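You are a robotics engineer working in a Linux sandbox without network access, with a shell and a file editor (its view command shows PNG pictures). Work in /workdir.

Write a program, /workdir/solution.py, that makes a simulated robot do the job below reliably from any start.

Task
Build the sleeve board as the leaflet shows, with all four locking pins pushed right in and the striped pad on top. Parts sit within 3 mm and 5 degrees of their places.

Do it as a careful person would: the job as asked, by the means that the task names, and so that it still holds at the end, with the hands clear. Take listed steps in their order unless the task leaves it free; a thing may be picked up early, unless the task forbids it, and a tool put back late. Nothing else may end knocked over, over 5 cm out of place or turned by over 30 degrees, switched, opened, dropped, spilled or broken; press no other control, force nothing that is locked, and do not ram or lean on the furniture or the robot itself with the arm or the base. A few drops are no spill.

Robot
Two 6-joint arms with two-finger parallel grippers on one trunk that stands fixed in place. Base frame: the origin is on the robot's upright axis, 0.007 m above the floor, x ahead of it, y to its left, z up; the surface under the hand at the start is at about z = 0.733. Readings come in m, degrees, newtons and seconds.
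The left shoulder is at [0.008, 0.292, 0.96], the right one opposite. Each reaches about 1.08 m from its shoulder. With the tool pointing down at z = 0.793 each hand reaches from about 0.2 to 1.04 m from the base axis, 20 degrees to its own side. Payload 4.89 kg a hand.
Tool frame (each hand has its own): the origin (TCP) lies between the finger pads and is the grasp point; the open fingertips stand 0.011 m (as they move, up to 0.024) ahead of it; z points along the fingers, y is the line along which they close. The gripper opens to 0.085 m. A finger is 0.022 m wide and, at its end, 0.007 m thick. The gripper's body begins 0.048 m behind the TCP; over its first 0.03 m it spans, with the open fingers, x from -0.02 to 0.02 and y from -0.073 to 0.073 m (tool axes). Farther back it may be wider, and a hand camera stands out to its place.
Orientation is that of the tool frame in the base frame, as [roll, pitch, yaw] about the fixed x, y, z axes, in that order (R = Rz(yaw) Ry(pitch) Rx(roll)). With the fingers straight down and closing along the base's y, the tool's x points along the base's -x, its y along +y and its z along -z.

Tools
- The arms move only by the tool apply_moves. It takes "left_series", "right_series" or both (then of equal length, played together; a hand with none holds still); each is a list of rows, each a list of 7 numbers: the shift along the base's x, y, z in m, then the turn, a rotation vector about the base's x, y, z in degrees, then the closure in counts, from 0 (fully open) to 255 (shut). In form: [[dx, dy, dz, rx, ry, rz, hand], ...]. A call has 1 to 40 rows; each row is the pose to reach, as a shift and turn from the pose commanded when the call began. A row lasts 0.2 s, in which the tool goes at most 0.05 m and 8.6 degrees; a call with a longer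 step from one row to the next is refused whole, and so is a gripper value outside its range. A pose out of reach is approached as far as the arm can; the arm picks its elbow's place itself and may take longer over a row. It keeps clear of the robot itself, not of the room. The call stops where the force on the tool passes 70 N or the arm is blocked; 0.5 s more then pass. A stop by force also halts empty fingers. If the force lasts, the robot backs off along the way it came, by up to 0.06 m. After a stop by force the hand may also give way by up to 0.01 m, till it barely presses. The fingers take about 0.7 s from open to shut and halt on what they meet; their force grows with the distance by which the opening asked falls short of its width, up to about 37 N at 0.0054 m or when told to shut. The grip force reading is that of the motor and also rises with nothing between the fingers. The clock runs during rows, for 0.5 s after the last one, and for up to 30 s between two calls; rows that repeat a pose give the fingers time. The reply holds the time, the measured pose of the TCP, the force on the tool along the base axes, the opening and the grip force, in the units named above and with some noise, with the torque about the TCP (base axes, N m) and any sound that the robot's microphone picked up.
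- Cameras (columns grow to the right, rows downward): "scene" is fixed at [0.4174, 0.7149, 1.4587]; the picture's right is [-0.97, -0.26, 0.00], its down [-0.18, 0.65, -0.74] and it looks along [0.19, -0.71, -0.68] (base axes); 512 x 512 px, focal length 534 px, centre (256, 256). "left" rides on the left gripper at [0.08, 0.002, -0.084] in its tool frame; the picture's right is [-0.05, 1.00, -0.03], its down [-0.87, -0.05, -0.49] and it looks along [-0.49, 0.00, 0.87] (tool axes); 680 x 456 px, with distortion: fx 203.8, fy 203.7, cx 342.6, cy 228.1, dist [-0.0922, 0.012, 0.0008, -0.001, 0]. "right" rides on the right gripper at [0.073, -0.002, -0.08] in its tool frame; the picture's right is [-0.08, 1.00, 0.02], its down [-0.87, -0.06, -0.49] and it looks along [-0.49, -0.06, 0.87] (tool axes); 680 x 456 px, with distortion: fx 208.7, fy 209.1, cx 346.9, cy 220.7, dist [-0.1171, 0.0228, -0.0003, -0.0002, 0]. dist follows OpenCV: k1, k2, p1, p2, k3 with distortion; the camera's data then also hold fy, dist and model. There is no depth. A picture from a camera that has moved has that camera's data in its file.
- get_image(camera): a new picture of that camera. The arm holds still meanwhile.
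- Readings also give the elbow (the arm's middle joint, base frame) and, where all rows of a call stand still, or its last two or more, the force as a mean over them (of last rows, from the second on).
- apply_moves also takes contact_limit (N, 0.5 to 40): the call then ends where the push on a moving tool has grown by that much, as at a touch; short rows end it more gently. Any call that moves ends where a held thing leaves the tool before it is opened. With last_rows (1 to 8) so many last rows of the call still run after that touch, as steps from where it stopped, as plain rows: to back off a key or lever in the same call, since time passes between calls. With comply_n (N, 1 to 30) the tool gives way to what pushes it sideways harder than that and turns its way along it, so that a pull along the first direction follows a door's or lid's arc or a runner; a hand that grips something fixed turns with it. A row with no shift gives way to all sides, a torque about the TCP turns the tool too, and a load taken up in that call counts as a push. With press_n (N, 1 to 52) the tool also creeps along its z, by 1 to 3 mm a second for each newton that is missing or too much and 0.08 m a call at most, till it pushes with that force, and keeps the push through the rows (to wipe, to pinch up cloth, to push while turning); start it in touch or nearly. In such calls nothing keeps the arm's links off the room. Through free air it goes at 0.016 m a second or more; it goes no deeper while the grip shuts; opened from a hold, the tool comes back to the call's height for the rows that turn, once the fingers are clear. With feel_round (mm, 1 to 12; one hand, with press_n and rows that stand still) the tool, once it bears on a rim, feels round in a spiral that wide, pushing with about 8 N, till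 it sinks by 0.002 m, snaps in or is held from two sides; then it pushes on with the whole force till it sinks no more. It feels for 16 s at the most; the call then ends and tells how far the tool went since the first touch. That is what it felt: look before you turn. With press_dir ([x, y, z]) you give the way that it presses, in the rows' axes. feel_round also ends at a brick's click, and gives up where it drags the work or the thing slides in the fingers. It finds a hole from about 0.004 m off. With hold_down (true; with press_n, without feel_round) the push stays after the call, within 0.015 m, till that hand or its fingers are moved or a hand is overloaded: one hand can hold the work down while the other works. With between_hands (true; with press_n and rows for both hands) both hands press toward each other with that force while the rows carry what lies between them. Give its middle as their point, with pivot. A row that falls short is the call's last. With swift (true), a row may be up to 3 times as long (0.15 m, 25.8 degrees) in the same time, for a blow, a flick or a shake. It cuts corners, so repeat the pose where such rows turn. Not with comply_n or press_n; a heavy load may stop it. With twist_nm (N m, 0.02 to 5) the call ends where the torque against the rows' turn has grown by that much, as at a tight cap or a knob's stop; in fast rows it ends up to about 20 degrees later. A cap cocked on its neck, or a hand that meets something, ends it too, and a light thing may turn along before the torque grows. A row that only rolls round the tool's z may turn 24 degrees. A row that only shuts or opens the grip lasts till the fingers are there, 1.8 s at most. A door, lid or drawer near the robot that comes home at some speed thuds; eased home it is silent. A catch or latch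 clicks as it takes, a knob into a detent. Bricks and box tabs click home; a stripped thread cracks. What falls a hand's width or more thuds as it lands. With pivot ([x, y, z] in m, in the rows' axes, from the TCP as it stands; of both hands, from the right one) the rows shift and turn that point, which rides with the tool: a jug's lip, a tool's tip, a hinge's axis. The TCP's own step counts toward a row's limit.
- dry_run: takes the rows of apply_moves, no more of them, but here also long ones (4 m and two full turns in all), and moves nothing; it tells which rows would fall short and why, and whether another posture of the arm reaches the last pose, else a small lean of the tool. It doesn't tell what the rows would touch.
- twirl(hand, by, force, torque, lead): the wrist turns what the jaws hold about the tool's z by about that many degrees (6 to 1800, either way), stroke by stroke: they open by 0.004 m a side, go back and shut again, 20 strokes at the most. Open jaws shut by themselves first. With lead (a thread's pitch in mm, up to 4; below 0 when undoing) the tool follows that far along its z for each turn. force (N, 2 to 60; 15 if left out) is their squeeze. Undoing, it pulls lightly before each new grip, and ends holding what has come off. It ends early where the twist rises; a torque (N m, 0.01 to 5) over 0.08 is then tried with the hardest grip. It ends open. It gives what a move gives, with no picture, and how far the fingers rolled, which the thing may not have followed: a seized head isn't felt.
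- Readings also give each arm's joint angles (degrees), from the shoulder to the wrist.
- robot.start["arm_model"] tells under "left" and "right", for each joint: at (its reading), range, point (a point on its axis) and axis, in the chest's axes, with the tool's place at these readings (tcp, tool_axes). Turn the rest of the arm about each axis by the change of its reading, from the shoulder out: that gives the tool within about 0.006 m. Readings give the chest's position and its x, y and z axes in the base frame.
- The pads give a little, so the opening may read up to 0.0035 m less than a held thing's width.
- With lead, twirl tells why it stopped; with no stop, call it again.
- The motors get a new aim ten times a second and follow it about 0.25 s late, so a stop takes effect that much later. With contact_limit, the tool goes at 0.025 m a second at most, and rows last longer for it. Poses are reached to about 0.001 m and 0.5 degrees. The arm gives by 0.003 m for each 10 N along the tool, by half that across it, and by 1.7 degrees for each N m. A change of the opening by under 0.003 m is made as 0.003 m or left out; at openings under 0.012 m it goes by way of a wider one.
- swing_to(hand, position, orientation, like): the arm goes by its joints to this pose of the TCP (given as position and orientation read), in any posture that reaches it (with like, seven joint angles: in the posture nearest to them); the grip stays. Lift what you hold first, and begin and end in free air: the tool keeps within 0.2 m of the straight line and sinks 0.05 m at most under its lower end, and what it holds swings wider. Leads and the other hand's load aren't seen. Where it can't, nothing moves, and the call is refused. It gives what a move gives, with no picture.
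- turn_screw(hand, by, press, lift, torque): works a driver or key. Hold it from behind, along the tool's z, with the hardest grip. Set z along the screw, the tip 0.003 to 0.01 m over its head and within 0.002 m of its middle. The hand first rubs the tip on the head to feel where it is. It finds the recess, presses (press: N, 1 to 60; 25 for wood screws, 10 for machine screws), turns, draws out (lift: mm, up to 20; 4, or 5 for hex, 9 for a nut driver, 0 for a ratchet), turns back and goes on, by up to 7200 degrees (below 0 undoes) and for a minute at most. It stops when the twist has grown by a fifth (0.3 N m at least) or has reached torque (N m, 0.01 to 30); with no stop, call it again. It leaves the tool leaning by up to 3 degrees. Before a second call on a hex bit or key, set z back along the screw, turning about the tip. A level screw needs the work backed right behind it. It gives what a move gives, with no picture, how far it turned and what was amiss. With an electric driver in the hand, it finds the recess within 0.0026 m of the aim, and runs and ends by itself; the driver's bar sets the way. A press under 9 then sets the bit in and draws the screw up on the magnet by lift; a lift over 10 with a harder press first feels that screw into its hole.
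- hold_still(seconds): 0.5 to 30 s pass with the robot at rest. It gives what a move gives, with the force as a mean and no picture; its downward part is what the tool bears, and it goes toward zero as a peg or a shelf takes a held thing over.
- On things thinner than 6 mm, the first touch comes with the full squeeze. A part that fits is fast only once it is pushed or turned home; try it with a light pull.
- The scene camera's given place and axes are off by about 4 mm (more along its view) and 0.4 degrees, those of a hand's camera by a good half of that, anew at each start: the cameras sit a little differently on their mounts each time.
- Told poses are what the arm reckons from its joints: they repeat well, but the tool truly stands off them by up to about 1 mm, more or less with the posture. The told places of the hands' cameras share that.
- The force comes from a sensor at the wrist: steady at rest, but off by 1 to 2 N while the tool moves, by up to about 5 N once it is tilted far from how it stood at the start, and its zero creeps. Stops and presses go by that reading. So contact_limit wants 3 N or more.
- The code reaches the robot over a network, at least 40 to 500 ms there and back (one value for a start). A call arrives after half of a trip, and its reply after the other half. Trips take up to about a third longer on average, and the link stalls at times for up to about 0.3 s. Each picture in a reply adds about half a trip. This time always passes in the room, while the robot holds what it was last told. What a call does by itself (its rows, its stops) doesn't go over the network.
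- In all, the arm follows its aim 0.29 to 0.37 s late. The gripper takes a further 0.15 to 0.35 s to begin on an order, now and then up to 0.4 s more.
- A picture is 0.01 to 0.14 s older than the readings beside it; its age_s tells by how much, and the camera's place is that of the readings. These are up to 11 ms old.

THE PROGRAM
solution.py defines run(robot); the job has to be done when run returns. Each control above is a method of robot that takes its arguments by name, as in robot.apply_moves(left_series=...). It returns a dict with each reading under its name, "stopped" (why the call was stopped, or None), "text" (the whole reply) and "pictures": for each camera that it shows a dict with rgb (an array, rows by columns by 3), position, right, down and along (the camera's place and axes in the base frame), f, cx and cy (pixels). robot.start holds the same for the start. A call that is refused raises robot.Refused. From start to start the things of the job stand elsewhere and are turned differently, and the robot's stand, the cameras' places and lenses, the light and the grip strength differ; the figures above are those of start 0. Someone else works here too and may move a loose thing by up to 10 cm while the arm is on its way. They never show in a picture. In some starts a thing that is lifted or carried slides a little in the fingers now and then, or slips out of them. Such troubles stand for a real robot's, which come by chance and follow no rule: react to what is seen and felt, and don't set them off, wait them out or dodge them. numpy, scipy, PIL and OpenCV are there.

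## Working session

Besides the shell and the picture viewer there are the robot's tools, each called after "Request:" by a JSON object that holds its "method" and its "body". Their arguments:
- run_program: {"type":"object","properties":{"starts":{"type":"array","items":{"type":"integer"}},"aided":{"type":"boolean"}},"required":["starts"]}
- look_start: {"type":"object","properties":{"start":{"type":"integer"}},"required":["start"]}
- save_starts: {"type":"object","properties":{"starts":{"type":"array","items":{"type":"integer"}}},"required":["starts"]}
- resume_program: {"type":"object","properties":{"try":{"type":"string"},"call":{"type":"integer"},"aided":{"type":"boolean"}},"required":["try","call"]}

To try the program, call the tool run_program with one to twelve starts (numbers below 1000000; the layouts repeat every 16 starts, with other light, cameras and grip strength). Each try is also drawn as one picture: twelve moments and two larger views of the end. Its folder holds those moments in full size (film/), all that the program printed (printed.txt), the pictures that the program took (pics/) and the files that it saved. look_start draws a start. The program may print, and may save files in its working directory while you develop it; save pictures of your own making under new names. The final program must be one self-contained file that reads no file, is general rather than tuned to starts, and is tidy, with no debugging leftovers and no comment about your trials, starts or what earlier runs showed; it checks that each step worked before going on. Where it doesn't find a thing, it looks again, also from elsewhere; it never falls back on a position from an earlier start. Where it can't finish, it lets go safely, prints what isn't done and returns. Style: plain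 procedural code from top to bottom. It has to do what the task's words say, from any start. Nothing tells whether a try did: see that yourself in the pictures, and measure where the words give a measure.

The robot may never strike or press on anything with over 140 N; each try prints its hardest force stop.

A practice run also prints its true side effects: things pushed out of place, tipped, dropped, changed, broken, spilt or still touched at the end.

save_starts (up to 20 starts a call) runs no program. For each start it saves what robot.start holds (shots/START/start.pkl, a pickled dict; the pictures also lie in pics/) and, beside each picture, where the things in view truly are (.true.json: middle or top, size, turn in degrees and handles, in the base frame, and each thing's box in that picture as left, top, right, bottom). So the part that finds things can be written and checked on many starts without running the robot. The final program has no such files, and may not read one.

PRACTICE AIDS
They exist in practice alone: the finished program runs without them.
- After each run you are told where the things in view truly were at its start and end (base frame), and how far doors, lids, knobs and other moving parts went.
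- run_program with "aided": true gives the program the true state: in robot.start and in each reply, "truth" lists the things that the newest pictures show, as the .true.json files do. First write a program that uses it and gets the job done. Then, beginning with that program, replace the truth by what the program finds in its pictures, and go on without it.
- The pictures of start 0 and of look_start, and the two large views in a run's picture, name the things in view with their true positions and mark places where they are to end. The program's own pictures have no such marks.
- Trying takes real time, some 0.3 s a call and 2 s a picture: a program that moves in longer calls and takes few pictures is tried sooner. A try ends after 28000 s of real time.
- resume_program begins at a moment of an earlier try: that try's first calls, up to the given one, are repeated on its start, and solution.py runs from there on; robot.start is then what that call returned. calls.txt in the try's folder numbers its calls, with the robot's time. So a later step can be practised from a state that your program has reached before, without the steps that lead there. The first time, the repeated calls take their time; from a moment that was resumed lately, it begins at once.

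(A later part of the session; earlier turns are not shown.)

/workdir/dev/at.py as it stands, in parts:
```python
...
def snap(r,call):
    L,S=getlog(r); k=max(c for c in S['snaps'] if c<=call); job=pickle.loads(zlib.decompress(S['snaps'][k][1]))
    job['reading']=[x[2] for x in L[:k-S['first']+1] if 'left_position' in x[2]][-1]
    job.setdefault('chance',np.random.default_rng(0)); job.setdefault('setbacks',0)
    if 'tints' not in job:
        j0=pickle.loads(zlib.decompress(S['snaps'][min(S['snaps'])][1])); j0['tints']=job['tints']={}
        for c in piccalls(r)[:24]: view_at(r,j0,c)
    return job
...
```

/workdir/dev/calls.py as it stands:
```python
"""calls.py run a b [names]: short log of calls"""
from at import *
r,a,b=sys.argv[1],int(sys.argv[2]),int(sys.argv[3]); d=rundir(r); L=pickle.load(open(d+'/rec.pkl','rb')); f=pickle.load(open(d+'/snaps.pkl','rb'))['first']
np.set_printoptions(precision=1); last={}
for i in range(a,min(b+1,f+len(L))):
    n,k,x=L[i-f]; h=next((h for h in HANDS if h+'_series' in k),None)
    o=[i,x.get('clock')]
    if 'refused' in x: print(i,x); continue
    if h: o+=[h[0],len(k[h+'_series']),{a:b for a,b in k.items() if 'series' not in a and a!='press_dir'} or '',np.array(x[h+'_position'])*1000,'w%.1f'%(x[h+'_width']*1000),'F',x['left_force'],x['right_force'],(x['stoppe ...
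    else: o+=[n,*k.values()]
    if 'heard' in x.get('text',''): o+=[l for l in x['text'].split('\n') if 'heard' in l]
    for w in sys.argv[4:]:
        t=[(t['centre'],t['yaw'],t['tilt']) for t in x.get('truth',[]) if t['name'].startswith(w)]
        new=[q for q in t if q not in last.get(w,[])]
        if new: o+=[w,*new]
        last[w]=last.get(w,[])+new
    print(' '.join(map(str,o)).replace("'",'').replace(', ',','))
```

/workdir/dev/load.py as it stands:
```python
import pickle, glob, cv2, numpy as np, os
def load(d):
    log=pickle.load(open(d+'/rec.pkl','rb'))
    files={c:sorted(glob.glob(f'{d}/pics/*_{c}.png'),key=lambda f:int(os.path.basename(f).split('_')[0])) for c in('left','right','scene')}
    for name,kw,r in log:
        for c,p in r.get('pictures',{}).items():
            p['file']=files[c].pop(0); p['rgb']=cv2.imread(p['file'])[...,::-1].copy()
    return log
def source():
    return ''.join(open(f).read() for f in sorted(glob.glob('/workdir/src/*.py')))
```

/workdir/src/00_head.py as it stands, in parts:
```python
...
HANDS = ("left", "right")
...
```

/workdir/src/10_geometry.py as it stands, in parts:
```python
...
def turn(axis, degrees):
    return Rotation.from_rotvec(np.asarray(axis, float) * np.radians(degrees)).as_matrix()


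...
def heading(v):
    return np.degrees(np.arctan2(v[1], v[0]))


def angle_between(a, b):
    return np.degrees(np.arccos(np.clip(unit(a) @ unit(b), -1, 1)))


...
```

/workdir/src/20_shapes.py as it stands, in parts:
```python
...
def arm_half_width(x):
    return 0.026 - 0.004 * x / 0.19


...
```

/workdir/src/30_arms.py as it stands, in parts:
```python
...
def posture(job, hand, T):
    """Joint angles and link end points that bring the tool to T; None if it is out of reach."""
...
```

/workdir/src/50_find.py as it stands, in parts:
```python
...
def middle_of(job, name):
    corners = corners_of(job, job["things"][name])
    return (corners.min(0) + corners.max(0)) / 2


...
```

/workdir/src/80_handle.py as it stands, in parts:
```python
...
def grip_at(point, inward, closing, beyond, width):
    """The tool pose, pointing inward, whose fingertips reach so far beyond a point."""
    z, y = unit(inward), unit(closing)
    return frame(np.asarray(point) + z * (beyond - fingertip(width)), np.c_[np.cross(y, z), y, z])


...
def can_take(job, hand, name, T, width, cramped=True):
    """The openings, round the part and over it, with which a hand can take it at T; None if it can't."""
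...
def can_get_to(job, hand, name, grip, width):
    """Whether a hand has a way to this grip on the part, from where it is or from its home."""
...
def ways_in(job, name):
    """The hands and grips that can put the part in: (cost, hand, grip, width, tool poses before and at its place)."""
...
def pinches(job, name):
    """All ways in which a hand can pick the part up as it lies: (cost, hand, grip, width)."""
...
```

```bash
cd /workdir; cat src/85_mount.py src/90_run.py
```

```text
# ---------------------------------------------------------------- putting parts in

def take(job, name, plan):
    """Looks at the part once more, grips it and lifts it."""
    hand, grip, width = plan["hand"], plan["grip"], plan["width"]
    thing = job["things"][name]
    round_it, over_it = can_take(job, hand, name, thing["T"] @ grip, width)
    go_past(job, hand, backed_off(thing["T"] @ grip, 0.045), over_it)
    flat = frame(middle_of(job, name), turn(Z, heading(thing["T"][:, 0])))
    sliding = freedom([name], flat, (0.0002 if name == "pad" else 0.005, 0.005, 0), (0, 0, 4))
    found_again = name in job["lost"] and np.linalg.norm(job["lost"][name] - middle_of(job, name)) < 0.004
    if not refit(job, [take_view(job, hand)], sliding) and not found_again:
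        lose(job, name)
        raise Setback(f"{name} isn't where it was")
    go_straight(job, hand, backed_off(thing["T"] @ grip, 0.03), width=round_it)
    if go_straight(job, hand, thing["T"] @ grip, contact_limit=8):
        go_straight(job, hand, backed_off(job["aim"][hand], 0.001))
    if apart(job["aim"][hand], thing["T"] @ grip)[0] < 0.004:
        set_opening(job, hand, 0)
    say('   width', width, opening(job, hand), tool_force(job, hand))  # DEV
    if abs(opening(job, hand) - width + 0.0005) > 0.004:
        lose(job, name)
        let_go(job, hand)
        raise Setback(f"the fingers missed {name}")
    gripping = job["taken at"] = job["aim"][hand]
    job["load"][hand] = (name, inverse(gripping) @ thing["T"])
    if go_straight(job, hand, shifted(gripping, 0.03 * Z), contact_limit=8):
        go_straight(job, hand, gripping, contact_limit=12)
        let_go(job, hand)
        lose(job, name)
        raise Setback(f"{name} is caught on something")


def put_pose(job, name, plan):
    """The tool pose that has the held part where the plan puts it, and the way along which it goes in."""
    goal, way = (plan["spot"], -0.001 * Z) if "spot" in plan else goal_of(job, name)
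    return goal @ plan["spin"] @ inverse(job["load"][plan["hand"]][1]), way


def line_up(job, name, plan):
    """Brings the part before its place, and measures both with the cameras of both hands."""
    hand, other = plan["hand"], other_hand(plan["hand"])
    for _ in range(3):
        put, way = put_pose(job, name, plan)
        go_past(job, hand, shifted(put, -way - 0.02 * unit(way)))
        tool = tool_pose(job, hand)
        sides = tool[:3, 1], -tool[:3, 1]
        target = middle_of(job, name) + 0.02 * unit(way)
        views = look_from(job, other, viewpoints(job, other, target, 0.2, sides, [name]), 1)
        views.append(take_view(job, hand))
        expected = job["things"][name]["T"]
        regripped = name in job["lost"] and abs(opening(job, hand) - plan["width"]) < 0.002
        if not (refit_held(job, views, hand) or regripped):
            raise Setback(f"{name} doesn't lie in the fingers as it should")
        if name in PINS and np.less(apart(expected, job["things"][name]["T"]), (0.005, 3)).all():
            job["things"][name]["T"] = between(expected, job["things"][name]["T"], 0.5)
        job["load"][hand] = (name, inverse(tool) @ job["things"][name]["T"])
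        if "spot" not in plan and not refit(job, views, resting(job, work(job), 0.004, 2)):
            look_for_work(job)
        before, (put, way) = put, put_pose(job, name, plan)
        _check(job, name, 'base')  # DEV
        if room_for_hand(job, hand, shifted(put, -0.5 * way * (name in TIGHT)), opening(job, hand), [name]) < -0.002:
            raise Setback(f"{name} has slid too far in the fingers")
        if apart(before, put)[0] < 0.008 and apart(before, put)[1] < 4:
            break
    if go_straight(job, hand, shifted(put, -way - 0.004 * unit(way)), contact_limit=8):
        raise Setback(f"{name} met something before its place")


def bear_on(job, hand, poses, hold):
    """Presses shut fingertips down at the first of the poses that it gets to; tells how high they stay."""
    for T in itertools.islice(poses, 8):
        if go(job, hand, shifted(T, 0.03 * Z), 0):
            go_straight(job, hand, shifted(T, 0.003 * Z), contact_limit=5)
            press(job, hand, straight_down(job, hand), 50, 6 if hold else 12, hold_down=hold)
            say('   bear', hand, tool_force(job, hand), (tool_pose(job, hand) - T)[2, 3] * 1000, angle_between(T[:3, 2], -Z))  # DEV
            if tool_force(job, hand)[2] > 20:
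                return tool_pose(job, hand)[2, 3] - T[2, 3]
            break
    job["hindered"].append(hand)
    raise Setback(f"the {hand} hand couldn't bear on the work")


def brace(job, hand, pin, other_poses):
    """Braces the work for a hard push on this pin, from behind if it can; tells how hard that may be."""
    way = goal_of(job, pin)[1]
    for T in itertools.islice(bracing_poses(job, hand, pin, other_poses), 8):
        behind = shifted(T, 0.003 * unit(way))
        if go(job, hand, backed_off(behind, 0.03), BRACE_WIDTH) and not go_straight(job, hand, behind, contact_limit=5):
            go_straight(job, hand, T)
            say('   brace', hand, tool_force(job, hand), (inverse(job['things']['base']['T']) @ T)[:3, 2:].T.ravel() * 100)  # DEV
            return 40
    bear_on(job, hand, holding_poses(job, hand, pin, other_poses), hold=True)
    return 20


def lift_off(job, hand, aside=0):
    ease_off(job, hand)
    go_straight(job, hand, shifted(job["aim"][hand], 0.03 * Z + aside))


def push_home(job, name, plan):
    """Pushes the part in, feeling round for the hole where it meets a rim; tells if it is in."""
    hand = plan["hand"]
    put, way = put_pose(job, name, plan)
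    inward, depth = unit(way), np.linalg.norm(way)

    def left():
        R = job['things']['base']['T'][:3, :3]  # DEV
        if job.get('_n') != len(REC.log): say('   at', (tool_pose(job, hand) - put)[:3, 3] @ R * 1000, 'F', tool_force(job, hand) @ R, list(REC.log[-1][1])[1:], (job['reading']['stopped'] or '').split('): ')[-1][:40])  # DEV
        job['_n'] = len(REC.log)  # DEV
        return (put - tool_pose(job, hand))[:3, 3] @ inward

    push_to_stop(job, hand, (left() + 0.009) * inward, 9)
    if name in TIGHT:
        press(job, hand, straight_down(job, hand), 28, 8)
        ease_off(job, hand)
    entered = depth - (0.006 if name in PINS else 0.003)
    for reach in (3, 6):
        if left() > entered:
            press(job, hand, inward, 28 if name in TIGHT else 10, 2, feel_round=reach)
            ease_off(job, hand)
    if name in TIGHT or left() > entered:
        return left() < entered
    for limit, near_enough in ((12, 0.001), (15, 0.003)):
        if left() > near_enough:
            push_to_stop(job, hand, (left() + 0.012) * inward, limit)
    if left() > 0.003:
        limit = 22
        if name in PINS:
            lift_off(job, other_hand(hand))
            limit = brace(job, other_hand(hand), name, [tool_pose(job, hand), put])
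        push_to_stop(job, hand, (left() + 0.016) * inward, limit)
        left()  # DEV
        ease_off(job, hand)
    return left() < (0.03 if name in PINS else 0.005)


def let_go(job, hand):
    job["load"].pop(hand, None)
    width = min(opening(job, hand) + 0.014, FULL_OPENING)
    set_opening(job, hand, width)
    go_straight(job, hand, backed_off(job["aim"][hand], 0.045), width=max(width, 0.045))


def set_down(job, name, plan):
    """Lowers the held part on to the table and lets go of it."""
    if not push(job, plan["hand"], -0.035 * Z, 4):
        raise Setback(f"{name} didn't reach the table")
    job["things"][name]["T"] = plan["spot"]
    let_go(job, plan["hand"])


def put_in(job, name, plan):
    """Puts the held part into its place and lets go of it."""
    hand, other = plan["hand"], other_hand(plan["hand"])
    for _ in range(3):
        line_up(job, name, plan)
        put, way = put_pose(job, name, plan)
        if name in PINS:
            bear_on(job, other, holding_poses(job, other, name, [tool_pose(job, hand), put]), hold=True)
        went_in = push_home(job, name, plan)
        if went_in:
            job["things"][name]["T"] = goal_of(job, name)[0]
            job["built"].append(name)
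            let_go(job, hand)
        else:
            out = ((put - tool_pose(job, hand))[:3, 3] - way) @ unit(way) - 0.015
            push(job, hand, out * unit(way), 35)
        if name in PINS:
            lift_off(job, other, 0.006 * unit(way))
        if went_in:
            return
    raise Setback(f"{name} didn't go in")


def standing_out(job, views, name):
    """How far a part that was put in stands out of its place; None if the views don't show it there."""
    thing, others = job["things"][name], [other for other in work(job) if other != name]
    if not refit(job, views, resting(job, work(job), 0.003, 1)):
        return None
    goal, way = goal_of(job, name)
    poses = [shifted(goal, -out * unit(way)) for out in np.arange(0, np.linalg.norm(way), 0.001)]
    rough, fine = edge_scores(job, views, thing["kind"], poses, 1.5), []
    for thing["T"] in poses:
        fine.append(sharpness(job, views, name))
    results, out_doubt = [], -0.02 if name in PINS else 0.1
    for doubt, thing["T"] in ((0, goal), (out_doubt, poses[rough.argmax()]), (out_doubt, poses[np.argmax(fine)])):
        fit(job, views, [freedom([name], frame(R=swing(Z + 0.001 * X, way)), (0.0003, 0.0003, 0.003), 0),
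                         resting(job, others, 0.002, 1)], (4, 3, 2) if len(results) < 2 else (2, 2))
        out = (goal_of(job, name)[0] - thing["T"])[:3, 3] @ unit(way)
        results.append((likeness(job, views, name, coloured_share=0.3) - doubt, out))
    thing["T"] = goal_of(job, name)[0]
    quality, out = max(results)
    say('   out', name, (np.array(results) * (100, 1000)).ravel()); _check(job, name)  # DEV
    return out if quality > 0.5 else None


def press_home(job, name):
    """Presses a part right down with the fingertips; tells how far it still stands out at each spot."""
    top = ARM_LEVEL + BOARD + BOARD * (name == "pad") + DOWEL_HALF * (name in DOWELS)
    heights = []
    for x in {"pad": DOWEL_HOLES, "arm": DOWEL_HOLES[:1]}.get(name, [seat(job, name)[0][0, 3] / job["scale"]]):
        spot = on_work(job, x, top)
        hand = min(HANDS, key=lambda hand: apart(tool_pose(job, hand), frame(spot))[0] + job["hindered"].count(hand))
        make_way(job, hand)
        heights.append(bear_on(job, hand, bearing_poses(job, hand, [(0, spot)]), hold=False))
        lift_off(job, hand)
    return heights


def push_pin_home(job, name, out):
    """Pushes a pin that stands out by so much right in with the shut fingertips."""
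    goal, way = goal_of(job, name)
    job["things"][name]["T"] = shifted(goal, -out * unit(way))
    stroke = (out + 0.03) * unit(way)
    options = [(cost + strain(job, hand, T), hand, T)
               for (cost, grip, _), spin, hand in itertools.product(grips(job, name), spins(name), HANDS)
               for T in [shifted(goal, -stroke) @ spin @ grip]
               if T[2, 2] < -0.3 and room_for_hand(job, hand, T, 0) > 0.001]
    if not options:
        raise Setback(f"no hand can get at {name}")
    _, hand, T = min(options, key=lambda option: option[0])
    go_past(job, hand, backed_off(T, 0.04), 0)
    go_straight(job, hand, T, contact_limit=8)
    other = other_hand(hand)
    limit = brace(job, other, name, [T, shifted(T, stroke - 0.017 * unit(way))])
    push_to_stop(job, hand, stroke - 0.003 * unit(way), limit)
    say('   pushed', (tool_pose(job, hand) - T)[:3, 3] @ unit(way) * 1000 - out * 1000 - 13, tool_force(job, hand), tool_force(job, other))  # DEV
    job["things"][name]["T"] = goal
    ease_off(job, hand)
    go_straight(job, hand, backed_off(T, 0.04), width=0.045)
    lift_off(job, other, 0.006 * unit(way))


def side_views(job, name):
    """Views of a part's place from two sides, a little different each time."""
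    spot = goal_of(job, name)[0][:3, 3]
    sides = np.array([(1.2, -0.5, 1), (-1.2, -0.5, 1)] if name in PINS else [(0, 1.5, 1), (0, -1.5, 1)])
    views = []
    for side in (sides + job["chance"].uniform(-0.3, 0.3, (2, 3))) @ job["things"]["base"]["T"][:3, :3].T:
        for hand in nearest_hands(job, spot + 0.1 * side):
            make_way(job, hand)
            seen = look_from(job, hand, viewpoints(job, hand, spot, 0.2, [side], [name]), 1)
            views += seen
            if seen:
                break
    return views


def inspect(job, name):
    """Like standing_out, but looks from the sides, and twice if need be."""
    for _ in range(2):
        views = side_views(job, name)
        if not refit(job, views, resting(job, [other for other in work(job) if other != name])):
            look_for_work(job)
        out = standing_out(job, views, name)
        if out is not None:
            break
    return out


def secure(job, name):
    """Checks by sight and touch that a part which was put in is there, and gets it right home."""
    for tries in range(4):
        allowed = 0.0012 if name in PINS and not tries else 0.002
        out = None if tries else standing_out(job, [take_view(job, hand) for hand in HANDS], name)
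        if out is None or (out > allowed and name not in TIGHT):
            out = inspect(job, name)
        to_press = out is not None and (name in TIGHT or (out > allowed and name not in PINS))
        gaps = press_home(job, name) if to_press else [out]
        if out is None or min(gaps) < -0.005:
            job["built"].remove(name)
            lose(job, name)
            look_for(job, name)
            raise Setback(f"{name} isn't in its place")
        if max(gaps) < allowed:
            job["secured"].append(name)
            return
        if name in PINS:
            push_pin_home(job, name, out)
        elif min(gaps) > (0.009 if name in TIGHT else 0.004):
            job["built"].remove(name)
            move_things(job, [name], frame(np.mean(gaps) * Z))
            raise Setback(f"{name} sits on the rim of its place")


def free_hands(job):
    """After a setback: stops pressing, and lays down what a hand still holds."""
    for hand in HANDS:
        if np.linalg.norm(tool_force(job, hand)) > 12:
            lift_off(job, hand)
    for hand, (name, in_hand) in list(job["load"].items()):
        held = [(0, hand, inverse(in_hand), opening(job, hand))]
        places = (put_pose(job, name, plan)[0] for lie in LIES[job["things"][name]["kind"]]
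                  for plan in moves_to_table(job, name, held, lie, above=0.008))
        for T in [*itertools.islice(places, 4), job["taken at"]]:
            over = shifted(T, 0.03 * Z)
            make_way(job, hand, [over])
            if go(job, hand, over):
                break
        push(job, hand, -0.3 * Z, 4)
        let_go(job, hand)
        lose(job, name)


def drag_clear(job, name):
    """Draws a part toward the open table, with the shut fingertips pressed on its top."""
    lying = job["things"][name]["T"]
    body = place(lying, SHAPES[name.split()[0]]["pieces"][0] * job["scale"])
    top = np.r_[body.mean(0)[:2], body[:, 2].max()]
    shares = (0.1, 0.5, 1)

    def merit(way):
        rooms = [room_for_thing(job, name, shifted(lying, share * way)) / share for share in shares]
        far_out = max(np.linalg.norm((top + way)[:2]) - 0.75, 0)
        return np.minimum(rooms, 0.05).sum() + on_map(job["bare"], body + way).mean() - far_out

    way = max((0.05 * turn(Z, yaw) @ X for yaw in range(0, 360, 15)), key=merit)
    for hand in nearest_hands(job, top):
        make_way(job, hand)
        poses = (T for T in bearing_poses(job, hand, [(0, top)])
                 if all(room_for_hand(job, hand, shifted(T, share * way), 0, [name]) > 0.002 for share in shares))
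        if any(go(job, hand, shifted(T, 0.03 * Z), 0) for T in itertools.islice(poses, 4)):
            push(job, hand, -0.06 * Z, 6)
            press(job, hand, -Z, 15, 3)
            go_straight(job, hand, shifted(job["aim"][hand], way), pace=0.1, press_n=15, press_dir=[0, 0, -1])
            move_things(job, [name], frame(way))
            lift_off(job, hand)
            return


def mount(job, name):
    """One try at a part: puts it in, or else lays it or what is in its way so that the next try can."""
    if name not in job["things"]:
        goal, way = goal_of(job, name)
        if name in job["lost"] and np.linalg.norm(np.cross(job["lost"][name] - goal[:3, 3], unit(way))) < 0.01:
            job["things"][name] = dict(kind=name.split()[0], T=goal)
            job["built"].append(name)
            return
        look_for(job, name)
    for other in sorted(job["lost"].keys() - job["things"].keys()) if job["setbacks"] < 4 else ():
        look_for(job, other)
    plan = plan_mount(job, name, ways_in(job, name))
    if plan:
        say('  plan', plan['hand'], plan['grip'][:3, 2]); _check(job, name)  # DEV
        take(job, name, plan)
        put_in(job, name, plan)
        return
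    for moved in filter(None, (blocker(job, name), name)):
        plan = plan_move(job, moved)
        if plan:
            say('  move', moved, plan['hand'], plan['grip'][:3, 2], plan['spot'][:3, 3] * 1000); _check(job, moved)  # DEV
            take(job, moved, plan)
            line_up(job, moved, plan)
            set_down(job, moved, plan)
            return
    if name in job["lost"] and corners_of(job, job["things"][name])[:, 2].min() < job["table"] + 0.03:
        drag_clear(job, name)
    lose(job, name)
    job["hindered"] = []
    raise Setback(f"no hand can take {name}")


# ---------------------------------------------------------------- the job

def attempt(job, step, *arguments):
    """Runs a step with both hands free; tells whether it was done, and prints a setback."""
    try:
        free_hands(job)
        return step(job, *arguments)
    except (Setback, job["robot"].Refused) as setback:
        print(setback)
        job["setbacks"] += 1
        say('SETBACK', setback)  # DEV
        return False


def add_part(job, name):
    if name not in job["built"]:
        mount(job, name)
    if name in job["built"]:
        if name in job["secured"]: return True  # DEV
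        secure(job, name)
    return name in job["built"]


def build(job):
    """Puts the parts in, in the leaflet's order, with several tries for each."""
    for name in ORDER:
        job.update(hindered=[], setbacks=0)
        if not any(attempt(job, add_part, name) for _ in range(10)):
            return


def withdraw(job):
    return all([park(job, hand, width=FULL_OPENING) for hand in HANDS])


def run(robot):
    start = robot.start
    job = dict(robot=robot, reading=start, table=0.74, scale=1.0, bare=False, bounds=OWN_SPACE,
               things={}, lost={}, load={}, built=["base"], secured=[], hindered=[], calibrated=set(),
               chance=np.random.default_rng(0), setbacks=0,
               mount={hand: np.zeros(6) for hand in HANDS},
               closure={hand: 0 for hand in HANDS},
               shoulder={hand: np.add(start["arm_model"][hand]["point"][0], start["chest position"])
                         for hand in HANDS})
    job["aim"] = {hand: tool_pose(job, hand) for hand in HANDS}
    if any(attempt(job, survey) for _ in range(2)):
        say(job['table'], job['scale'], {h: m * 1000 for h, m in job['mount'].items()}, 'missing', set(ORDER) - set(job['things']))  # DEV
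        build(job)
    if not any(attempt(job, withdraw) for _ in range(3)):
        print("the hands couldn't be taken clear")
    undone = [name for name in ORDER if name not in job["secured"]]
    print("not done, or not seen to be home: " + ", ".join(undone) if undone else "the sleeve board is built")
```

```bash
cd /workdir/dev; export OPENBLAS_NUM_THREADS=1; cat at.py; cat harness.py; python3 calls.py 044_start4004 258 275 "striped pad"; grep -n "" ../runs/044_start4004/trace.txt | sed -n '/mount pad/,$p' | head -40
```

```text
from t1 import *
import t1, zlib
t1.say=say=lambda *a: print(*a)
t1._snap=lambda *a: None
def diff(A,B):
    D=inverse(A)@B; return '%s %s'%(D[:3,3]*1000,rotvec(D[:3,:3]))
t1.diff=diff
_c={}
def rundir(r): return sorted(glob.glob('/workdir/runs/'+r+('' if 'start' in r else '*')))[-1]
def getlog(r):
    d=rundir(r)
    if d not in _c: _c.clear(); _c[d]=(load(d),pickle.load(open(d+'/snaps.pkl','rb')))
    return _c[d]
def snap(r,call):
    L,S=getlog(r); k=max(c for c in S['snaps'] if c<=call); job=pickle.loads(zlib.decompress(S['snaps'][k][1]))
    job['reading']=[x[2] for x in L[:k-S['first']+1] if 'left_position' in x[2]][-1]
    job.setdefault('chance',np.random.default_rng(0)); job.setdefault('setbacks',0)
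    if 'tints' not in job:
        j0=pickle.loads(zlib.decompress(S['snaps'][min(S['snaps'])][1])); j0['tints']=job['tints']={}
        for c in piccalls(r)[:24]: view_at(r,j0,c)
    return job
def view_at(r,job,call):
    L,S=getlog(r); i=call-S['first']; job['reading']=[x[2] for x in L[:i+1] if 'left_position' in x[2]][-1]
    for h,(n,ih) in job['load'].items(): job['things'][n]['T']=tool_pose(job,h)@ih
    (c,p),=L[i][2]['pictures'].items(); v=make_view(job,c,p); v['truth']=L[i][2].get('truth'); return v
def piccalls(r,a=0,b=9999):
    L,S=getlog(r); return [i+S['first'] for i,x in enumerate(L) if x[0]=='get_image' and a<=i+S['first']<=b]
def zoom(job,v,point,half=40,k=6,names=None,plain=False):
    px=project(job,v,np.array(point))[0]; u0,v0=np.rint(px).astype(int)-half
    M=np.float32([[k,0,-k*u0+(k-1)/2],[0,k,-k*v0+(k-1)/2]]); im=cv2.warpAffine(v['lens']['rgb'][...,::-1].copy(),M,(2*half*k,)*2,flags=cv2.INTER_CUBIC)
    im=np.clip(255*(im/255.)**.75,0,255).astype(np.uint8)
    for n in () if plain else names or job['things']:
        p,a=visible_edges(job,v,n)
        if len(p):
            px,nr=edge_normals(job,v,p,a); o,c=edge_offsets(v,px,nr,3)
            for q,b,cc in zip(px,o,c): cv2.circle(im,tuple(np.rint(M@np.r_[q,1]).astype(int)),1 if k>2 else 0,(0,255,0) if abs(b)<1 and cc>7 else (255,0,255),-1)
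    return im[::-1,::-1].copy()
def parts(job,v,n):
    th=job['things'][n]; p,a=visible_edges(job,v,n); o,c=edge_offsets(v,*edge_normals(job,v,p,a),3) if len(p) else (np.zeros(0),)*2; sh=silhouette(job,v,th,slice(1 if th['kind']=='pin' else None))&(v['free']>0)
    return len(p),round(float(np.mean((abs(o)<1)&(c>7))),2),int(sh.sum()),round(float(v['colours'][COLOUR.get(th['kind'],'wood')][sh].mean()),2)


# ---- dev harness (not part of the final program)
import pickle as _pickle, time as _time, zlib as _zlib, base64 as _b64
np.set_printoptions(precision=1, suppress=True, linewidth=200)
class _Rec:
    def __init__(s, robot):
        s._r = robot; s.start = robot.start; s.Refused = robot.Refused; s.log = [('start', {}, s._strip(robot.start))]; s.truth = robot.start.get('truth')
    def _strip(s, r):
        r = dict(r); r['pictures'] = {k: {a: b for a, b in v.items() if a != 'rgb'} for k, v in r.get('pictures', {}).items()}; return r
    def __getattr__(s, name):
        def call(**kw):
            try:
                r = getattr(s._r, name)(**kw)
            except s._r.Refused as e:
                s.log.append((name, kw, {'refused': str(e)})); print('REFUSED', name, e); raise
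            s.log.append((name, kw, s._strip(r))); s.truth = r.get('truth', s.truth)
            return r
        return call
_SNAPS = {}; _LINES = []
def say(*a):
    _LINES.append('%d ' % (_FIRST + len(REC.log) - 1) + ' '.join('%.4g' % x if isinstance(x, float) else str(x) for x in a))
def diff(A, B):
    D = inverse(A) @ B
    return '%s %s' % (D[:3, 3] * 1000, rotvec(D[:3, :3]))
def _snap(job, tag):
    _SNAPS[_FIRST + len(REC.log) - 1] = (tag, _zlib.compress(_pickle.dumps({k: v for k, v in job.items() if k not in ('robot', 'reading')})))
def _trace(fname, snap=False):
    inner = globals().get(fname)
    if not inner: return
    def outer(job, *a, **k):
        short = [x for x in a if isinstance(x, (str, int))]
        if snap: _snap(job, (fname, *short)); say('>>', fname, *short)
        r = inner(job, *a, **k)
        say('  ', fname, *short, '->', r if isinstance(r, (bool, np.bool_, str, float, type(None))) else type(r).__name__)
        return r
    globals()[fname] = outer
exec(_TRACES)
_run = run
def run(robot):
    global REC
    REC = rec = _Rec(robot); t0 = _time.time(); c0 = _time.process_time()
    try:
        if _STATE:
            job = _pickle.loads(_zlib.decompress(_b64.b64decode(_STATE))); job.update(robot=rec, reading=rec.start)
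            globals().get('resume', build)(job)
        else:
            _run(rec)
    finally:
        _pickle.dump(rec.log, open('rec.pkl', 'wb')); _pickle.dump(dict(first=_FIRST, snaps=_SNAPS, cases=_CASES), open('snaps.pkl', 'wb'))
        open('trace.txt', 'w').write('\n'.join(_LINES) + '\n')
        print('real %.0f s, cpu %.0f s' % (_time.time() - t0, _time.process_time() - c0))
_KIND = {'base': 'base board', 'arm': 'arm board', 'pad': 'striped pad', 'post': 'straight post', 'knee': 'knee post', 'pin': 'locking pin', 'dowel': 'dowel', 'holder': 'post holder', 'rest': 'pin rest'}
def _check(job, *names):
    out = []
    for n in names:
        th = job['things'][n]; c = SHAPES[th['kind']]['corners']; mid = (c.min(0) + c.max(0)) / 2 - Z * .0015 * (n == 'base'); m = place(th['T'], mid * job['scale'])
        ts = [t for t in REC.truth or () if t['name'] == _KIND[th['kind']]]
        if ts:
            t = min(ts, key=lambda t: np.linalg.norm(m - t['centre'])); e = (m - t['centre']) * 1000
            if abs(e).max() > 1.6: out += [n, e, t['yaw'], t['tilt']]
    if out: say('   ERR', *out)
258 701.0 r 3  [754.1 -52.1 899.4] w0.0 F [1.4,0.6,0.0] [2.1,1.2,16.9]  striped pad ([0.985,-0.051,0.747],-79.0,0)
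259 702.6 r 3  [752.8 -52.5 900.2] w0.0 F [1.2,0.7,0.1] [0.6,0.7,6.3] 
260 704.1 r 3  [753.  -52.3 901. ] w0.0 F [1.2,0.7,-0.2] [0.6,0.4,3.3] 
261 705.9 r 4  [752.4 -52.7 930.3] w0.0 F [1.2,0.5,-0.1] [0.3,0.2,0.7] 
262 709.7 r 7  [855.6  -2.3 945.1] w84.8 F [1.1,0.4,-0.2] [-0.7,1.3,1.1] 
263 None get_image right
264 712.4 r 5  [848.1 -48.3 946.1] w84.8 F [1.0,0.4,-0.2] [-0.1,1.8,0.9] 
265 None get_image right
266 716.6 r 13  [ 958.8 -181.2  946.1] w84.8 F [0.7,0.3,-0.2] [0.3,-0.4,0.2] 
267 None get_image right
268 728.9 r 7  [983.4 -49.7 812. ] w0.0 F [0.8,0.5,0.4] [-0.2,0.7,0.3] 
269 733.5 r 31 {contact_limit: 6} [983.6 -50.2 782.9] w0.0 F [1.1,0.7,0.6] [0.0,0.3,1.7] stopped in row 19 (rig
270 735.1 r 3 {press_n: 15} [983.7 -50.1 782.8] w0.0 F [1.1,0.5,0.2] [-3.8,-0.3,14.2] 
271 738.6 r 13 {press_n: 15} [933.3 -50.4 768.2] w0.0 F [0.9,0.9,0.3] [0.1,0.8,1.0]  striped pad ([0.985,-0.051,0.747],-78.0,0)
272 740.4 r 4  [933.5 -50.7 798.2] w0.0 F [0.9,0.7,0.5] [-0.2,0.7,0.6] 
273 748.1 r 32  [917.5 -73.3 928.8] w84.8 F [1.1,0.9,0.6] [-0.1,-0.1,0.9] 
274 None get_image right
275 754.6 r 24  [897.6 -48.6 927.3] w84.8 F [1.1,0.7,0.3] [-0.3,0.2,1.2] 
145:261 >> mount pad
146:261 SETBACK no hand can take pad
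147:261 >> mount pad
148:267    refit arm 3 [np.float64(0.88)] [ 0.6 -0.1 -0. ] [-0.   0.  -0.2]
149:267    found pad 3 [981.1 -49.3 745.9] [-0.   0.  57.3]
150:272 SETBACK no hand can take pad
151:272 >> mount pad
152:278    refit arm 3 [np.float64(0.86)] [-0.  -0.4  0. ] [ 0. -0.  0.]
153:278    found pad 3 [979.8 -49.9 745.9] [-0.  -0.  57.3]
154:283 SETBACK no hand can take pad
155:283 >> mount pad
156:289    refit arm 3 [np.float64(0.85)] [0.2 0.  0. ] [-0.  0. -0.]
157:289    found pad 3 [978.9 -50.  745.9] [ 0.   0.  57.3]
158:294 SETBACK no hand can take pad
159:294 >> mount pad
160:300    refit arm 3 [np.float64(0.85)] [-0.1  0.   0. ] [ 0. -0. -0.]
161:300    found pad 3 [978.4 -50.2 745.9] [-0.   0.  57.3]
162:305 SETBACK no hand can take pad
163:305 >> mount pad
164:311    refit arm 3 [np.float64(0.87)] [-0.1  0.1  0. ] [-0.  0. -0.]
165:311    found pad 3 [977.9 -50.2 745.9] [-0.  -0.  57.3]
166:316 SETBACK no hand can take pad
167:316 >> mount pad
168:322    refit arm 3 [np.float64(0.85)] [ 0.  -0.1  0. ] [ 0. -0.  0.]
169:322    found pad 3 [977.8 -50.1 745.9] [-0.  -0.  57.3]
170:327 SETBACK no hand can take pad
171:327 >> mount pad
172:333    refit arm 3 [np.float64(0.87)] [-0.  0.  0.] [ 0. -0.  0.]
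173:333    found pad 3 [977.5 -50.2 745.9] [-0.  -0.  57.3]
174:338 SETBACK no hand can take pad
175:338 >> mount pad
176:344    refit arm 3 [np.float64(0.86)] [0.1 0.1 0. ] [-0. -0. -0.]
177:344    found pad 3 [976.9 -50.3 745.9] [ 0.  -0.  57.3]
178:349 SETBACK no hand can take pad
179:349 >> mount pad
180:355    refit arm 3 [np.float64(0.87)] [-0.  -0.1  0. ] [ 0. -0.  0.]
181:355    found pad 3 [976.4 -50.2 745.9] [ 0.  -0.  57.3]
182:360 SETBACK no hand can take pad
```

```bash
cd /workdir/dev; cat fake.py; ls ../runs/044_start4004 | head -50
```

```text
"""fake.py run ...: planning test with an ideal robot. env SEEDS (perturbed copies), DROP (prob), V verbose"""
from top import *
import time, t1 as M
class Fake:
    class Refused(Exception): pass
    def __init__(s,job): s.job=job; s.r=dict(job['reading']); s.r['pictures']={}; s.t=0; s.grip=None; s.ymin=0; s.xmin=1
    def apply_moves(s,**k):
        h=next(h for h in HANDS if h+'_series' in k); rows=np.array(k[h+'_series']); A=s.job['aim'][h]; r=dict(s.r); s.t+=.2*len(rows)+.8
        for row in rows:
            T=frame(A[:3,3]+row[:3],turn(row[3:6],1)@A[:3,:3]); p,rad=arm_points(s.job,h,T,.05); s.ymin=min(s.ymin,(p[:,1]-rad).min()); P=posture(s.job,h,T); s.xmin=min(s.xmin,room_behind(s.job,link_points(P[1]))) if P else s.xmin
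        r[h+'_position']=T[:3,3]-.003*Z*('press_n' in k); r[h+'_orientation']=Rotation.from_matrix(T[:3,:3]).as_euler('xyz',degrees=True)
        w=FULL_OPENING*(1-row[6]/255)
        if row[6]==255 and s.grip and s.grip[0]==h: w=s.grip[1]
        r[h+'_width']=w; r[h+'_force']=[0,0,k.get('press_n',0)]; r['stopped']=None; s.r=r; return r
V=os.environ.get('V'); notes=[]
M.say=lambda *a: (print(*a) if V else None); M._check=lambda *a:None; M.print=lambda *a: notes.append(str(a[0]))
M.take_view=lambda job,h:dict(hand=h); M.standing_out=lambda *a:0
def refit(job,views,g):
    if len(views)<2 and job['load'] and g['names'][0] not in job['built']: notes.append('noside '+g['names'][0])
    return True
M.refit=refit; M.refit_held=lambda job,views,h: refit(job,views,dict(names=[job['load'][h][0]]))
_take,_let,_line=M.take,M.let_go,M.line_up
def take(job,n,p):
    T=job['things'][n]['T']@p['grip']; notes.append('%s%s:%s%d'%('MOVE ' if 'spot' in p else '',n[0]+n[-1],p['hand'][0],angle_between(T[:3,2],-Z)+.5)); job['robot'].grip=(p['hand'],p['width'])
    try: _take(job,n,p)
    except Setback: job['robot'].grip=None; raise
def let_go(job,h): job['robot'].grip=None; _let(job,h)
def line_up(job,n,p):
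    if rng.random()<float(os.environ.get('DROP',0)):
        a,b=middle_of(job,n),put_pose(job,n,p)[0][:3,3]; th=job['things'][n]; L=LIES[th['kind']]; t=rng.random()
        for i in range(999):
            R=turn(Z,rng.random()*360 if SHAPES[th['kind']]['radius']<.15 else heading(th['T'][:,0])+10*rng.normal())@L[rng.integers(len(L))]; c=SHAPES[th['kind']]['corners']*job['scale']@R.T
            T=frame(np.r_[(a+t*(b-a))[:2]+(.02+.001*i)*rng.normal(size=2),job['table']-c[:,2].min()],R)
            if room_for_thing(job,n,T)>0 and on_map(job['bare'],T[:3,3]): break
        th['T']=T; notes.append('DROP'); job['robot'].grip=None; del job['load'][p['hand']]; go_straight(job,p['hand'],shifted(job['aim'][p['hand']],.05*Z)); M.lose(job,n); raise Setback('')
    _line(job,n,p)
def push_home(job,n,p):
    put,way=put_pose(job,n,p); go_straight(job,p['hand'],shifted(put,-.5*way*(n in DOWELS))); return True
def set_down(job,n,p): go_straight(job,p['hand'],put_pose(job,n,p)[0]); job['things'][n]['T']=p['spot']; M.let_go(job,p['hand'])
def push(job,h,way,limit):
    if h in job['load']: go_straight(job,h,shifted(job['aim'][h],Z*(job['table']-corners_of(job,job['things'][job['load'][h][0]])[:,2].min())))
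_lose=M.lose; kept={}
def lose(job,n): kept[n]=job['things'][n]; _lose(job,n)
def look_for(job,n):
    k=len(M.views_round(job,job['lost'][n])); job['things'][n]=kept[n]
    if k<3: notes.append(f'only {k} views')
for f in (take,let_go,push_home,set_down,push,lose,look_for,line_up): setattr(M,f.__name__,f)
def table_front(job): return AREA[0,0]+MAP_CELL*np.argmax(job['bare'].mean(1)>.25)
def start(r,seed):
    global rng; rng=np.random.default_rng(seed+1000*int(r.split('start')[1])); d=rundir(r); S=pickle.load(open(d+'/snaps.pkl','rb')); k=min(S['snaps']); job=pickle.loads(zlib.decompress(S['snaps'][k][1]))
    job['reading']=[x[2] for x in pickle.load(open(d+'/rec.pkl','rb'))[:k+1] if 'left_position' in x[2]][-1]; job.update(secured=[],hindered=[],setbacks=0,chance=np.random.default_rng(0)); job['robot']=Fake(job)
    for c in sorted(S['snaps']):
        for n,t in pickle.loads(zlib.decompress(S['snaps'][c][1]))['things'].items():
            if n not in job['things']: job['things'][n]=truth_things([t for x in pickle.load(open(d+'/rec.pkl','rb'))[:k] for t in x[2].get('truth',[]) if KIND.get(t['name'])==n][:1],job['scale']).get(n,t)
    if 'bounds' not in job:
        for l in ('bare','top','clutter','workplace'): job[l]=job[l][16:]
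        job['clutter'][:22]=0; corners=np.vstack([corners_of(job,t) for t in job['things'].values()]); reach=np.vstack([OWN_SPACE,corners+(.28,.21,0),corners-(0,.21,0)]); job['bounds']=reach.min(0),reach.max(0)
    if seed:
        f=rng.uniform(.93,1.08)/job['scale']; dz=rng.uniform(.73,.75)-job['table']
        for t in job['things'].values(): t['T']=shifted(t['T'],Z*(dz+(f-1)*(t['T'][2,3]-job['table'])))
        job['scale']*=f; job['table']+=dz
        if os.environ.get('SHIFT'):
            lo,hi=eval(os.environ['SHIFT']); far=max(np.linalg.norm(middle_of(job,n)[:2]) for n in job['things'] if n in ORDER)
            k=int(min(rng.uniform(lo,hi)-table_front(job),1.08-far)/MAP_CELL); j=int(rng.integers(-6,7)); by=MAP_CELL*np.array([k,j,0])
            for t in job['things'].values(): t['T']=shifted(t['T'],by)
            for l in ('bare','top','clutter','workplace'): job[l]=ndimage.shift(job[l],(k,j),order=0,mode='nearest')
            job['bare']&=np.arange(len(job['bare']))[:,None]>=k
            corners=np.vstack([corners_of(job,t) for t in job['things'].values()]); reach=np.vstack([OWN_SPACE,corners+(.28,.21,0),corners-(0,.21,0)]); job['bounds']=reach.min(0),reach.max(0)
            notes.append('(base %s)'%middle_of(job,'base')[:2])
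        for i in range(int(os.environ.get('MOVED',0))):
            n=rng.choice(os.environ.get('WHO',','.join(ORDER)).split(',')); th=job['things'][n]
            for i in range(99):
                T=shifted(th['T'],turn(Z,rng.random()*360)@X*rng.uniform(.03,.1))
                if room_for_thing(job,n,T)>0.005 and on_map(job['bare'],corners_of(job,dict(th,T=T))).all():
                    if n in PINS: T=frame(np.r_[T[:2,3],job['table']+.0098*job['scale']],turn(Z,heading(T[:,2]))@LIES['pin'][0])
                    notes.append(f"({n} moved {(T-th['T'])[:2,3]})"); th['T']=T; break
    job['front']=table_front(job)
    for h in HANDS:
        if room_for_hand(job,h,tool_pose(job,h),.085)<.01:
            T=job['aim'][h]=homes(job,h,[])[0][1]; job['reading']=job['robot'].r=dict(job['reading'],**{h+'_position':T[:3,3],h+'_orientation':Rotation.from_matrix(T[:3,:3]).as_euler('xyz',degrees=True)})
    if os.environ.get('SURVEY'): notes.append('views %s'%[len(f(job,h)) for f,h in ((sweep,'right'),(sweep,'left'),(calibration_views,'left'),(calibration_views,'right'))])
    return job
def latest(r): return r if 'start' in r else os.path.basename(os.path.dirname([f for f in sorted(glob.glob(f'/workdir/runs/*/snaps.pkl')) if int(f.split('start')[1].split('/')[0])%16==int(r) and pickle.load(open(f,'rb'))['first']==0 and pickle.load(open(f,'rb'))['snaps']][-1]))
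import signal
def _alarm(*a): raise KeyboardInterrupt
signal.signal(signal.SIGALRM,_alarm)
if __name__=='__main__':
  for r in sys.argv[1:]:
    r=latest(r)
    for seed in eval(os.environ.get('SEEDS','[0]')):
        notes.clear(); job=start(r,seed); t0=time.time(); signal.alarm(int(os.environ.get('LIMIT',150)))
        try: M.build(job); M.withdraw(job)
        except KeyboardInterrupt: notes.append('TIMEOUT after '+job['built'][-1])
        signal.alarm(0); ok=len(job['secured'])==10
        short=[n for n in notes if n and (os.environ.get('ALL') or ':' not in n or 'MOVE' in n or int(n.split(':')[1][1:])>25)]
        print(r[9:],seed,'OK' if ok else 'FAIL','%ds y%.2f b%.3f'%(time.time()-t0,job['robot'].ymin,job['robot'].xmin),'; '.join(k+('' if c==1 else f' x{c}') for k,g in itertools.groupby(short) for c in [len(list(g))])[:260],flush=True)
calls.txt
film
film.png
finds.pkl
pics
printed.txt
rec.pkl
snaps.pkl
solution.py
trace.txt
```

```bash
cd /workdir/dev; export OPENBLAS_NUM_THREADS=1; cat > why.py <<'E'
from at import *
import time
r=sys.argv[1]; call=int(sys.argv[2]); name=sys.argv[3]
job=snap(r,call)
if name not in job['things']: job['things'][name]=snap(r,call-5)['things'][name]
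job['lost'].pop(name,None); job['hindered']=[]; job['setbacks']=0
print({n:(middle_of(job,n)*1000).round() for n in job['things']}, job['scale'], job['table'], job['bounds'], job['front'])
print('yaw',heading(job['things'][name]['T'][:,0]), heading(job['things']['base']['T'][:,0]))
t=time.time(); ways=ways_in(job,name); print('ways',len(ways),[(round(w[0]),w[1],round(angle_between(w[2][:3,2],-Z))) for w in ways][:50])
holds=pinches(job,name); print('pinches',len(holds),time.time()-t)
for h in sorted(holds,key=lambda h:h[0])[:30]: print(round(h[0],1),h[1],h[2][:3,3]*1000,h[2][:3,2],h[2][:3,0],can_get_to(job,h[1],name,h[2],h[3]))
th=job['things'][name]
for x in np.arange(-.17,.171,.02):
    out=[]
    for hand in HANDS:
        for lean in range(-60,61,15):
            for flip in (1,-1):
                w=2*arm_half_width(x)*job['scale']
                T=th['T']@grip_at((x,0,.01),turn(Y,lean)@-Z,flip*Y,0.0,w)
                p=posture(job,hand,T)
                if p: out.append('%s%d%s(%d,%s)'%(hand[0],lean,'+-'[flip<0],p[0][2],'T' if can_take(job,hand,name,T,w) else 'f'))
    print('%.2f'%x,*out)
E
python3 why.py 044_start4004 261 pad; grep -n "pad" ../runs/037_start164/trace.txt | head; grep -n "pad" ../runs/032_start148/trace.txt | head -5
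```

```text
{'base': array([753.,  49., 749.]), 'holder': array([766., 470., 748.]), 'arm': array([749.,  50., 853.]), 'rest': array([ 723., -261.,  746.]), 'post': array([749., 194., 801.]), 'pin 1': array([724., 192., 749.]), 'pin 2': array([726., 107., 749.]), 'pin 3': array([740., 193., 853.]), 'pin 4': array([744., 108., 853.]), 'dowel 1': array([750., 152., 863.]), 'knee': array([752.,  73., 801.]), 'dowel 2': array([756., -51., 863.]), 'pad': array([982., -48., 746.])} 0.9977685844589216 0.7359374861302103 (array([-0.5 , -0.65,  0.  ]), array([1.32, 0.8 , 0.86])) 0.575
yaw -78.74695370417804 -88.37463177624251
ways 60 [(1, 'left', 0), (2, 'right', 0), (8, 'left', 5), (8, 'left', 5), (9, 'right', 5), (9, 'right', 5), (9, 'right', 0), (10, 'left', 0), (14, 'left', 10), (14, 'left', 10), (15, 'right', 10), (16, 'right', 5), (16, 'right', 5), (16, 'right', 10), (17, 'left', 5), (17, 'left', 5), (21, 'left', 15), (21, 'left', 15), (22, 'right', 15), (22, 'right', 10), (23, 'right', 10), (23, 'left', 10), (23, 'left', 10), (25, 'right', 15), (27, 'left', 20), (28, 'left', 20), (28, 'right', 20), (29, 'right', 15), (30, 'left', 15), (30, 'left', 15), (32, 'right', 15), (34, 'left', 25), (34, 'left', 25), (35, 'right', 25), (35, 'right', 20), (36, 'left', 20), (36, 'left', 20), (40, 'left', 30), (41, 'left', 30), (41, 'right', 30), (42, 'right', 25), (43, 'left', 25), (43, 'left', 25), (47, 'left', 35), (47, 'left', 35), (48, 'right', 35), (48, 'right', 30), (49, 'left', 30), (49, 'left', 30), (54, 'left', 40)]
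pinches 0 0.6471669673919678
-0.17 l-60+(45,f) l-60-(45,f) l-45+(43,f) l-45-(43,f) l-30+(36,T) l-30-(36,T) l-15+(21,T) l-15-(21,T)
-0.15 l-60+(42,f) l-60-(42,f) l-45+(40,f) l-45-(40,f) l-30+(32,T) l-30-(32,T) l-15+(12,f) l-15-(12,f)
-0.13 l-60+(39,f) l-60-(39,f) l-45+(37,f) l-45-(37,f) l-30+(27,T) l-30-(27,T)
-0.11 l-60+(36,f) l-60-(36,f) l-45+(33,f) l-45-(33,f) l-30+(21,T) l-30-(21,T)
-0.09 l-60+(32,f) l-60-(32,f) l-45+(28,f) l-45-(28,f) l-30+(13,T) l-30-(13,T)
-0.07 l-60+(27,f) l-60-(27,f) l-45+(23,f) l-45-(23,f)
-0.05 l-60+(20,f) l-60-(20,f) l-45+(15,f) l-45-(15,T)
-0.03
-0.01
0.01
0.03
0.05
0.07
0.09
0.11
0.13
0.15
0.17
155:274 >> mount pad
156:274 SETBACK no hand can take pad
157:274 >> mount pad
159:280    found pad 3 [980.5 -48.2 746.7] [-0.   0.  57.3]
160:286 SETBACK no hand can take pad
161:286 >> mount pad
163:292    found pad 3 [929.9 -49.8 746.7] [-0.  -0.  57.3]
165:295    refit pad 1 [np.float64(0.98)] [-0.1 -0.  -0. ] [ 0.   0.  -0.1]
167:303    held pad 2 [88.2 85.2 80.2] [-0.2  0.1  0.4] [-1.9  0.   0.1]
171:310    mount pad -> None
155:322 >> mount pad
156:322   move pad left [ 0.7  0.  -0.7] [920.   47.3 737.1]
157:324    refit pad 1 [np.float64(0.95)] [-0.  -1.5 -0. ] [-0.   0.  -0.1]
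159:332    held pad 2 [93.7 91.2 85.2] [ 4.8  0.7 -1.1] [-2.1  0.  -0.1]
160:332    ERR pad [ 1.4 -3.2 -1.3] -90 0
```

```bash
cd /workdir; grep -l "isn't where it was" runs/*/printed.txt; echo; cat runs/0[34]*/printed.txt | grep -v "^real" | sort | uniq -c | sort -rn | head -40; cat dev/verify.py | head -30
```

```text
runs/020_start3/printed.txt
runs/024_start1003/printed.txt
runs/024_start26/printed.txt
runs/028_start48/printed.txt
runs/028_start55/printed.txt
runs/028_start57/printed.txt
runs/032_start149/printed.txt
runs/037_start165/printed.txt
runs/038_start162/printed.txt

     33 the sleeve board is built
     22 no hand can take pad
      8 dowel 2 isn't where it was
      8 dowel 1 is nowhere to be seen
      8 True
      7 dowel 2 slipped out of the fingers
      6 not done, or not seen to be home: post, knee, pin 1, pin 2, arm, pin 3, pin 4, dowel 1, dowel 2, pad
      5 no hand can take dowel 2
      5 dowel 1 slipped out of the fingers
      5 4.11104319055828
      5 3.1138121934665453
      4 not done, or not seen to be home: dowel 1, dowel 2, pad
      4 False
      4     if any(attempt(job, survey) for _ in range(2)):
      3 the left hand found no way
      3 pin 3 slipped out of the fingers
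      3 pad slipped out of the fingers
      2 post isn't where it was
      2 post doesn't lie in the fingers as it should
      2 pin 4 slipped out of the fingers
      2 pin 1 slipped out of the fingers
      2 not done, or not seen to be home: pad
      2 knee isn't where it was
      2 Traceback (most recent call last):
      2 RuntimeError: done
      2   File "solution.py", line 2167, in run
      2   File "solution.py", line 2115, in survey
      2   File "solution.py", line 2097, in run
      2   File "solution.py", line 2097, in <genexpr>
      2   File "solution.py", line 2058, in attempt
      2   File "<frozen runpy>", line 88, in _run_code
      2   File "<frozen runpy>", line 203, in _run_module_as_main
      2     ~~~~^^^^^
      2     return step(job, *arguments)
      2     raise RuntimeError('done')
      2     _run(rec)
      2        ~~~^^^^^^^^^^^^^^^^^^^^^^^^^^^^^^^^^^^^^^^^
      2            ~~~~~~~^^^^^^^^^^^^^
"""verify.py GLOB : errors (mm) of the last true places in aided runs against the seats in the base board's frame"""
from t1 import *
for d in sorted(glob.glob('/workdir/runs/'+sys.argv[1])):
    L=pickle.load(open(d+'/rec.pkl','rb')); last={}; base=None
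    for x in L:
        tr=x[2].get('truth') or []
        base=next((t for t in tr if t['name']=='base board'),base)
        if not base: continue
        s=base['size'][0]/.38; B=frame(np.array(base['centre'])-Z*BASE_TOP*s/2,turn(Z,base['yaw']))
        for t in tr:
            k=KIND.get(t['name'])
            for n in ORDER:
                if n.split()[0]!=k: continue
                c=SHAPES[k]['corners']; e=(place(inverse(B),t['centre'])-place(seat(dict(scale=s),n)[0],s*(c.min(0)+c.max(0))/2))*1000
                if np.linalg.norm(e)<30: last[n]=e
    print(d.split('/')[-1],' '.join('%s %s'%(n[0]+n[-1],'%.1f'%np.linalg.norm(last[n])+('(z%.1f)'%last[n][2] if n in DOWELS else '') if n in last else '-') for n in ORDER))
```

```bash
cd /workdir/dev; export OPENBLAS_NUM_THREADS=1; cat > moved.py <<'E'
"""lists things that jumped while no hand was near (the co-worker)"""
from t1 import *
for d in sorted(glob.glob('/workdir/runs/0[1-4]*')):
    try: L=pickle.load(open(d+'/rec.pkl','rb'))
    except Exception: continue
    last={}; hands=[]
    for i,x in enumerate(L):
        r=x[2]
        if 'left_position' in r: hands.append((i,r['left_position'],r['right_position']))
        tr=r.get('truth') or []
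        for t in tr:
            n=t['name']
            if n in ('locking pin','dowel'): continue
            c=np.array(t.get('centre') or t.get('top'))
            if n in last:
                j,p=last[n]
                if np.linalg.norm(c-p)>.012:
                    near=min([np.linalg.norm(np.array(q)-p) for k,a,b in hands if k>=j-1 for q in (a,b)]+[9]); low=min([q[2] for k,a,b in hands if k>=j-1 for q in (a,b)]+[9])
                    if near>.14 and n not in() and abs(c[2]-p[2])<.004: print(d[14:],n,j,i,p*1000,(c-p)*1000,'near %.2f'%near)
            last[n]=(i,c)
E
python3 moved.py | head -40
```

```text
018_start2 straight post 136 137 [694. 137. 809.] [-29.  -3.   0.] near 0.15
018_start2 straight post 146 147 [665. 134. 809.] [-32.   0.   0.] near 0.15
018_start2 straight post 156 157 [633. 134. 809.] [-17.  -1.   0.] near 0.15
037_start165 sleeve board leaflet 515 516 [807. 120. 874.] [ -2. -19.   0.] near 0.25
037_start165 sleeve board leaflet 575 576 [806. 102. 874.] [ -1. -19.   0.] near 0.25
```

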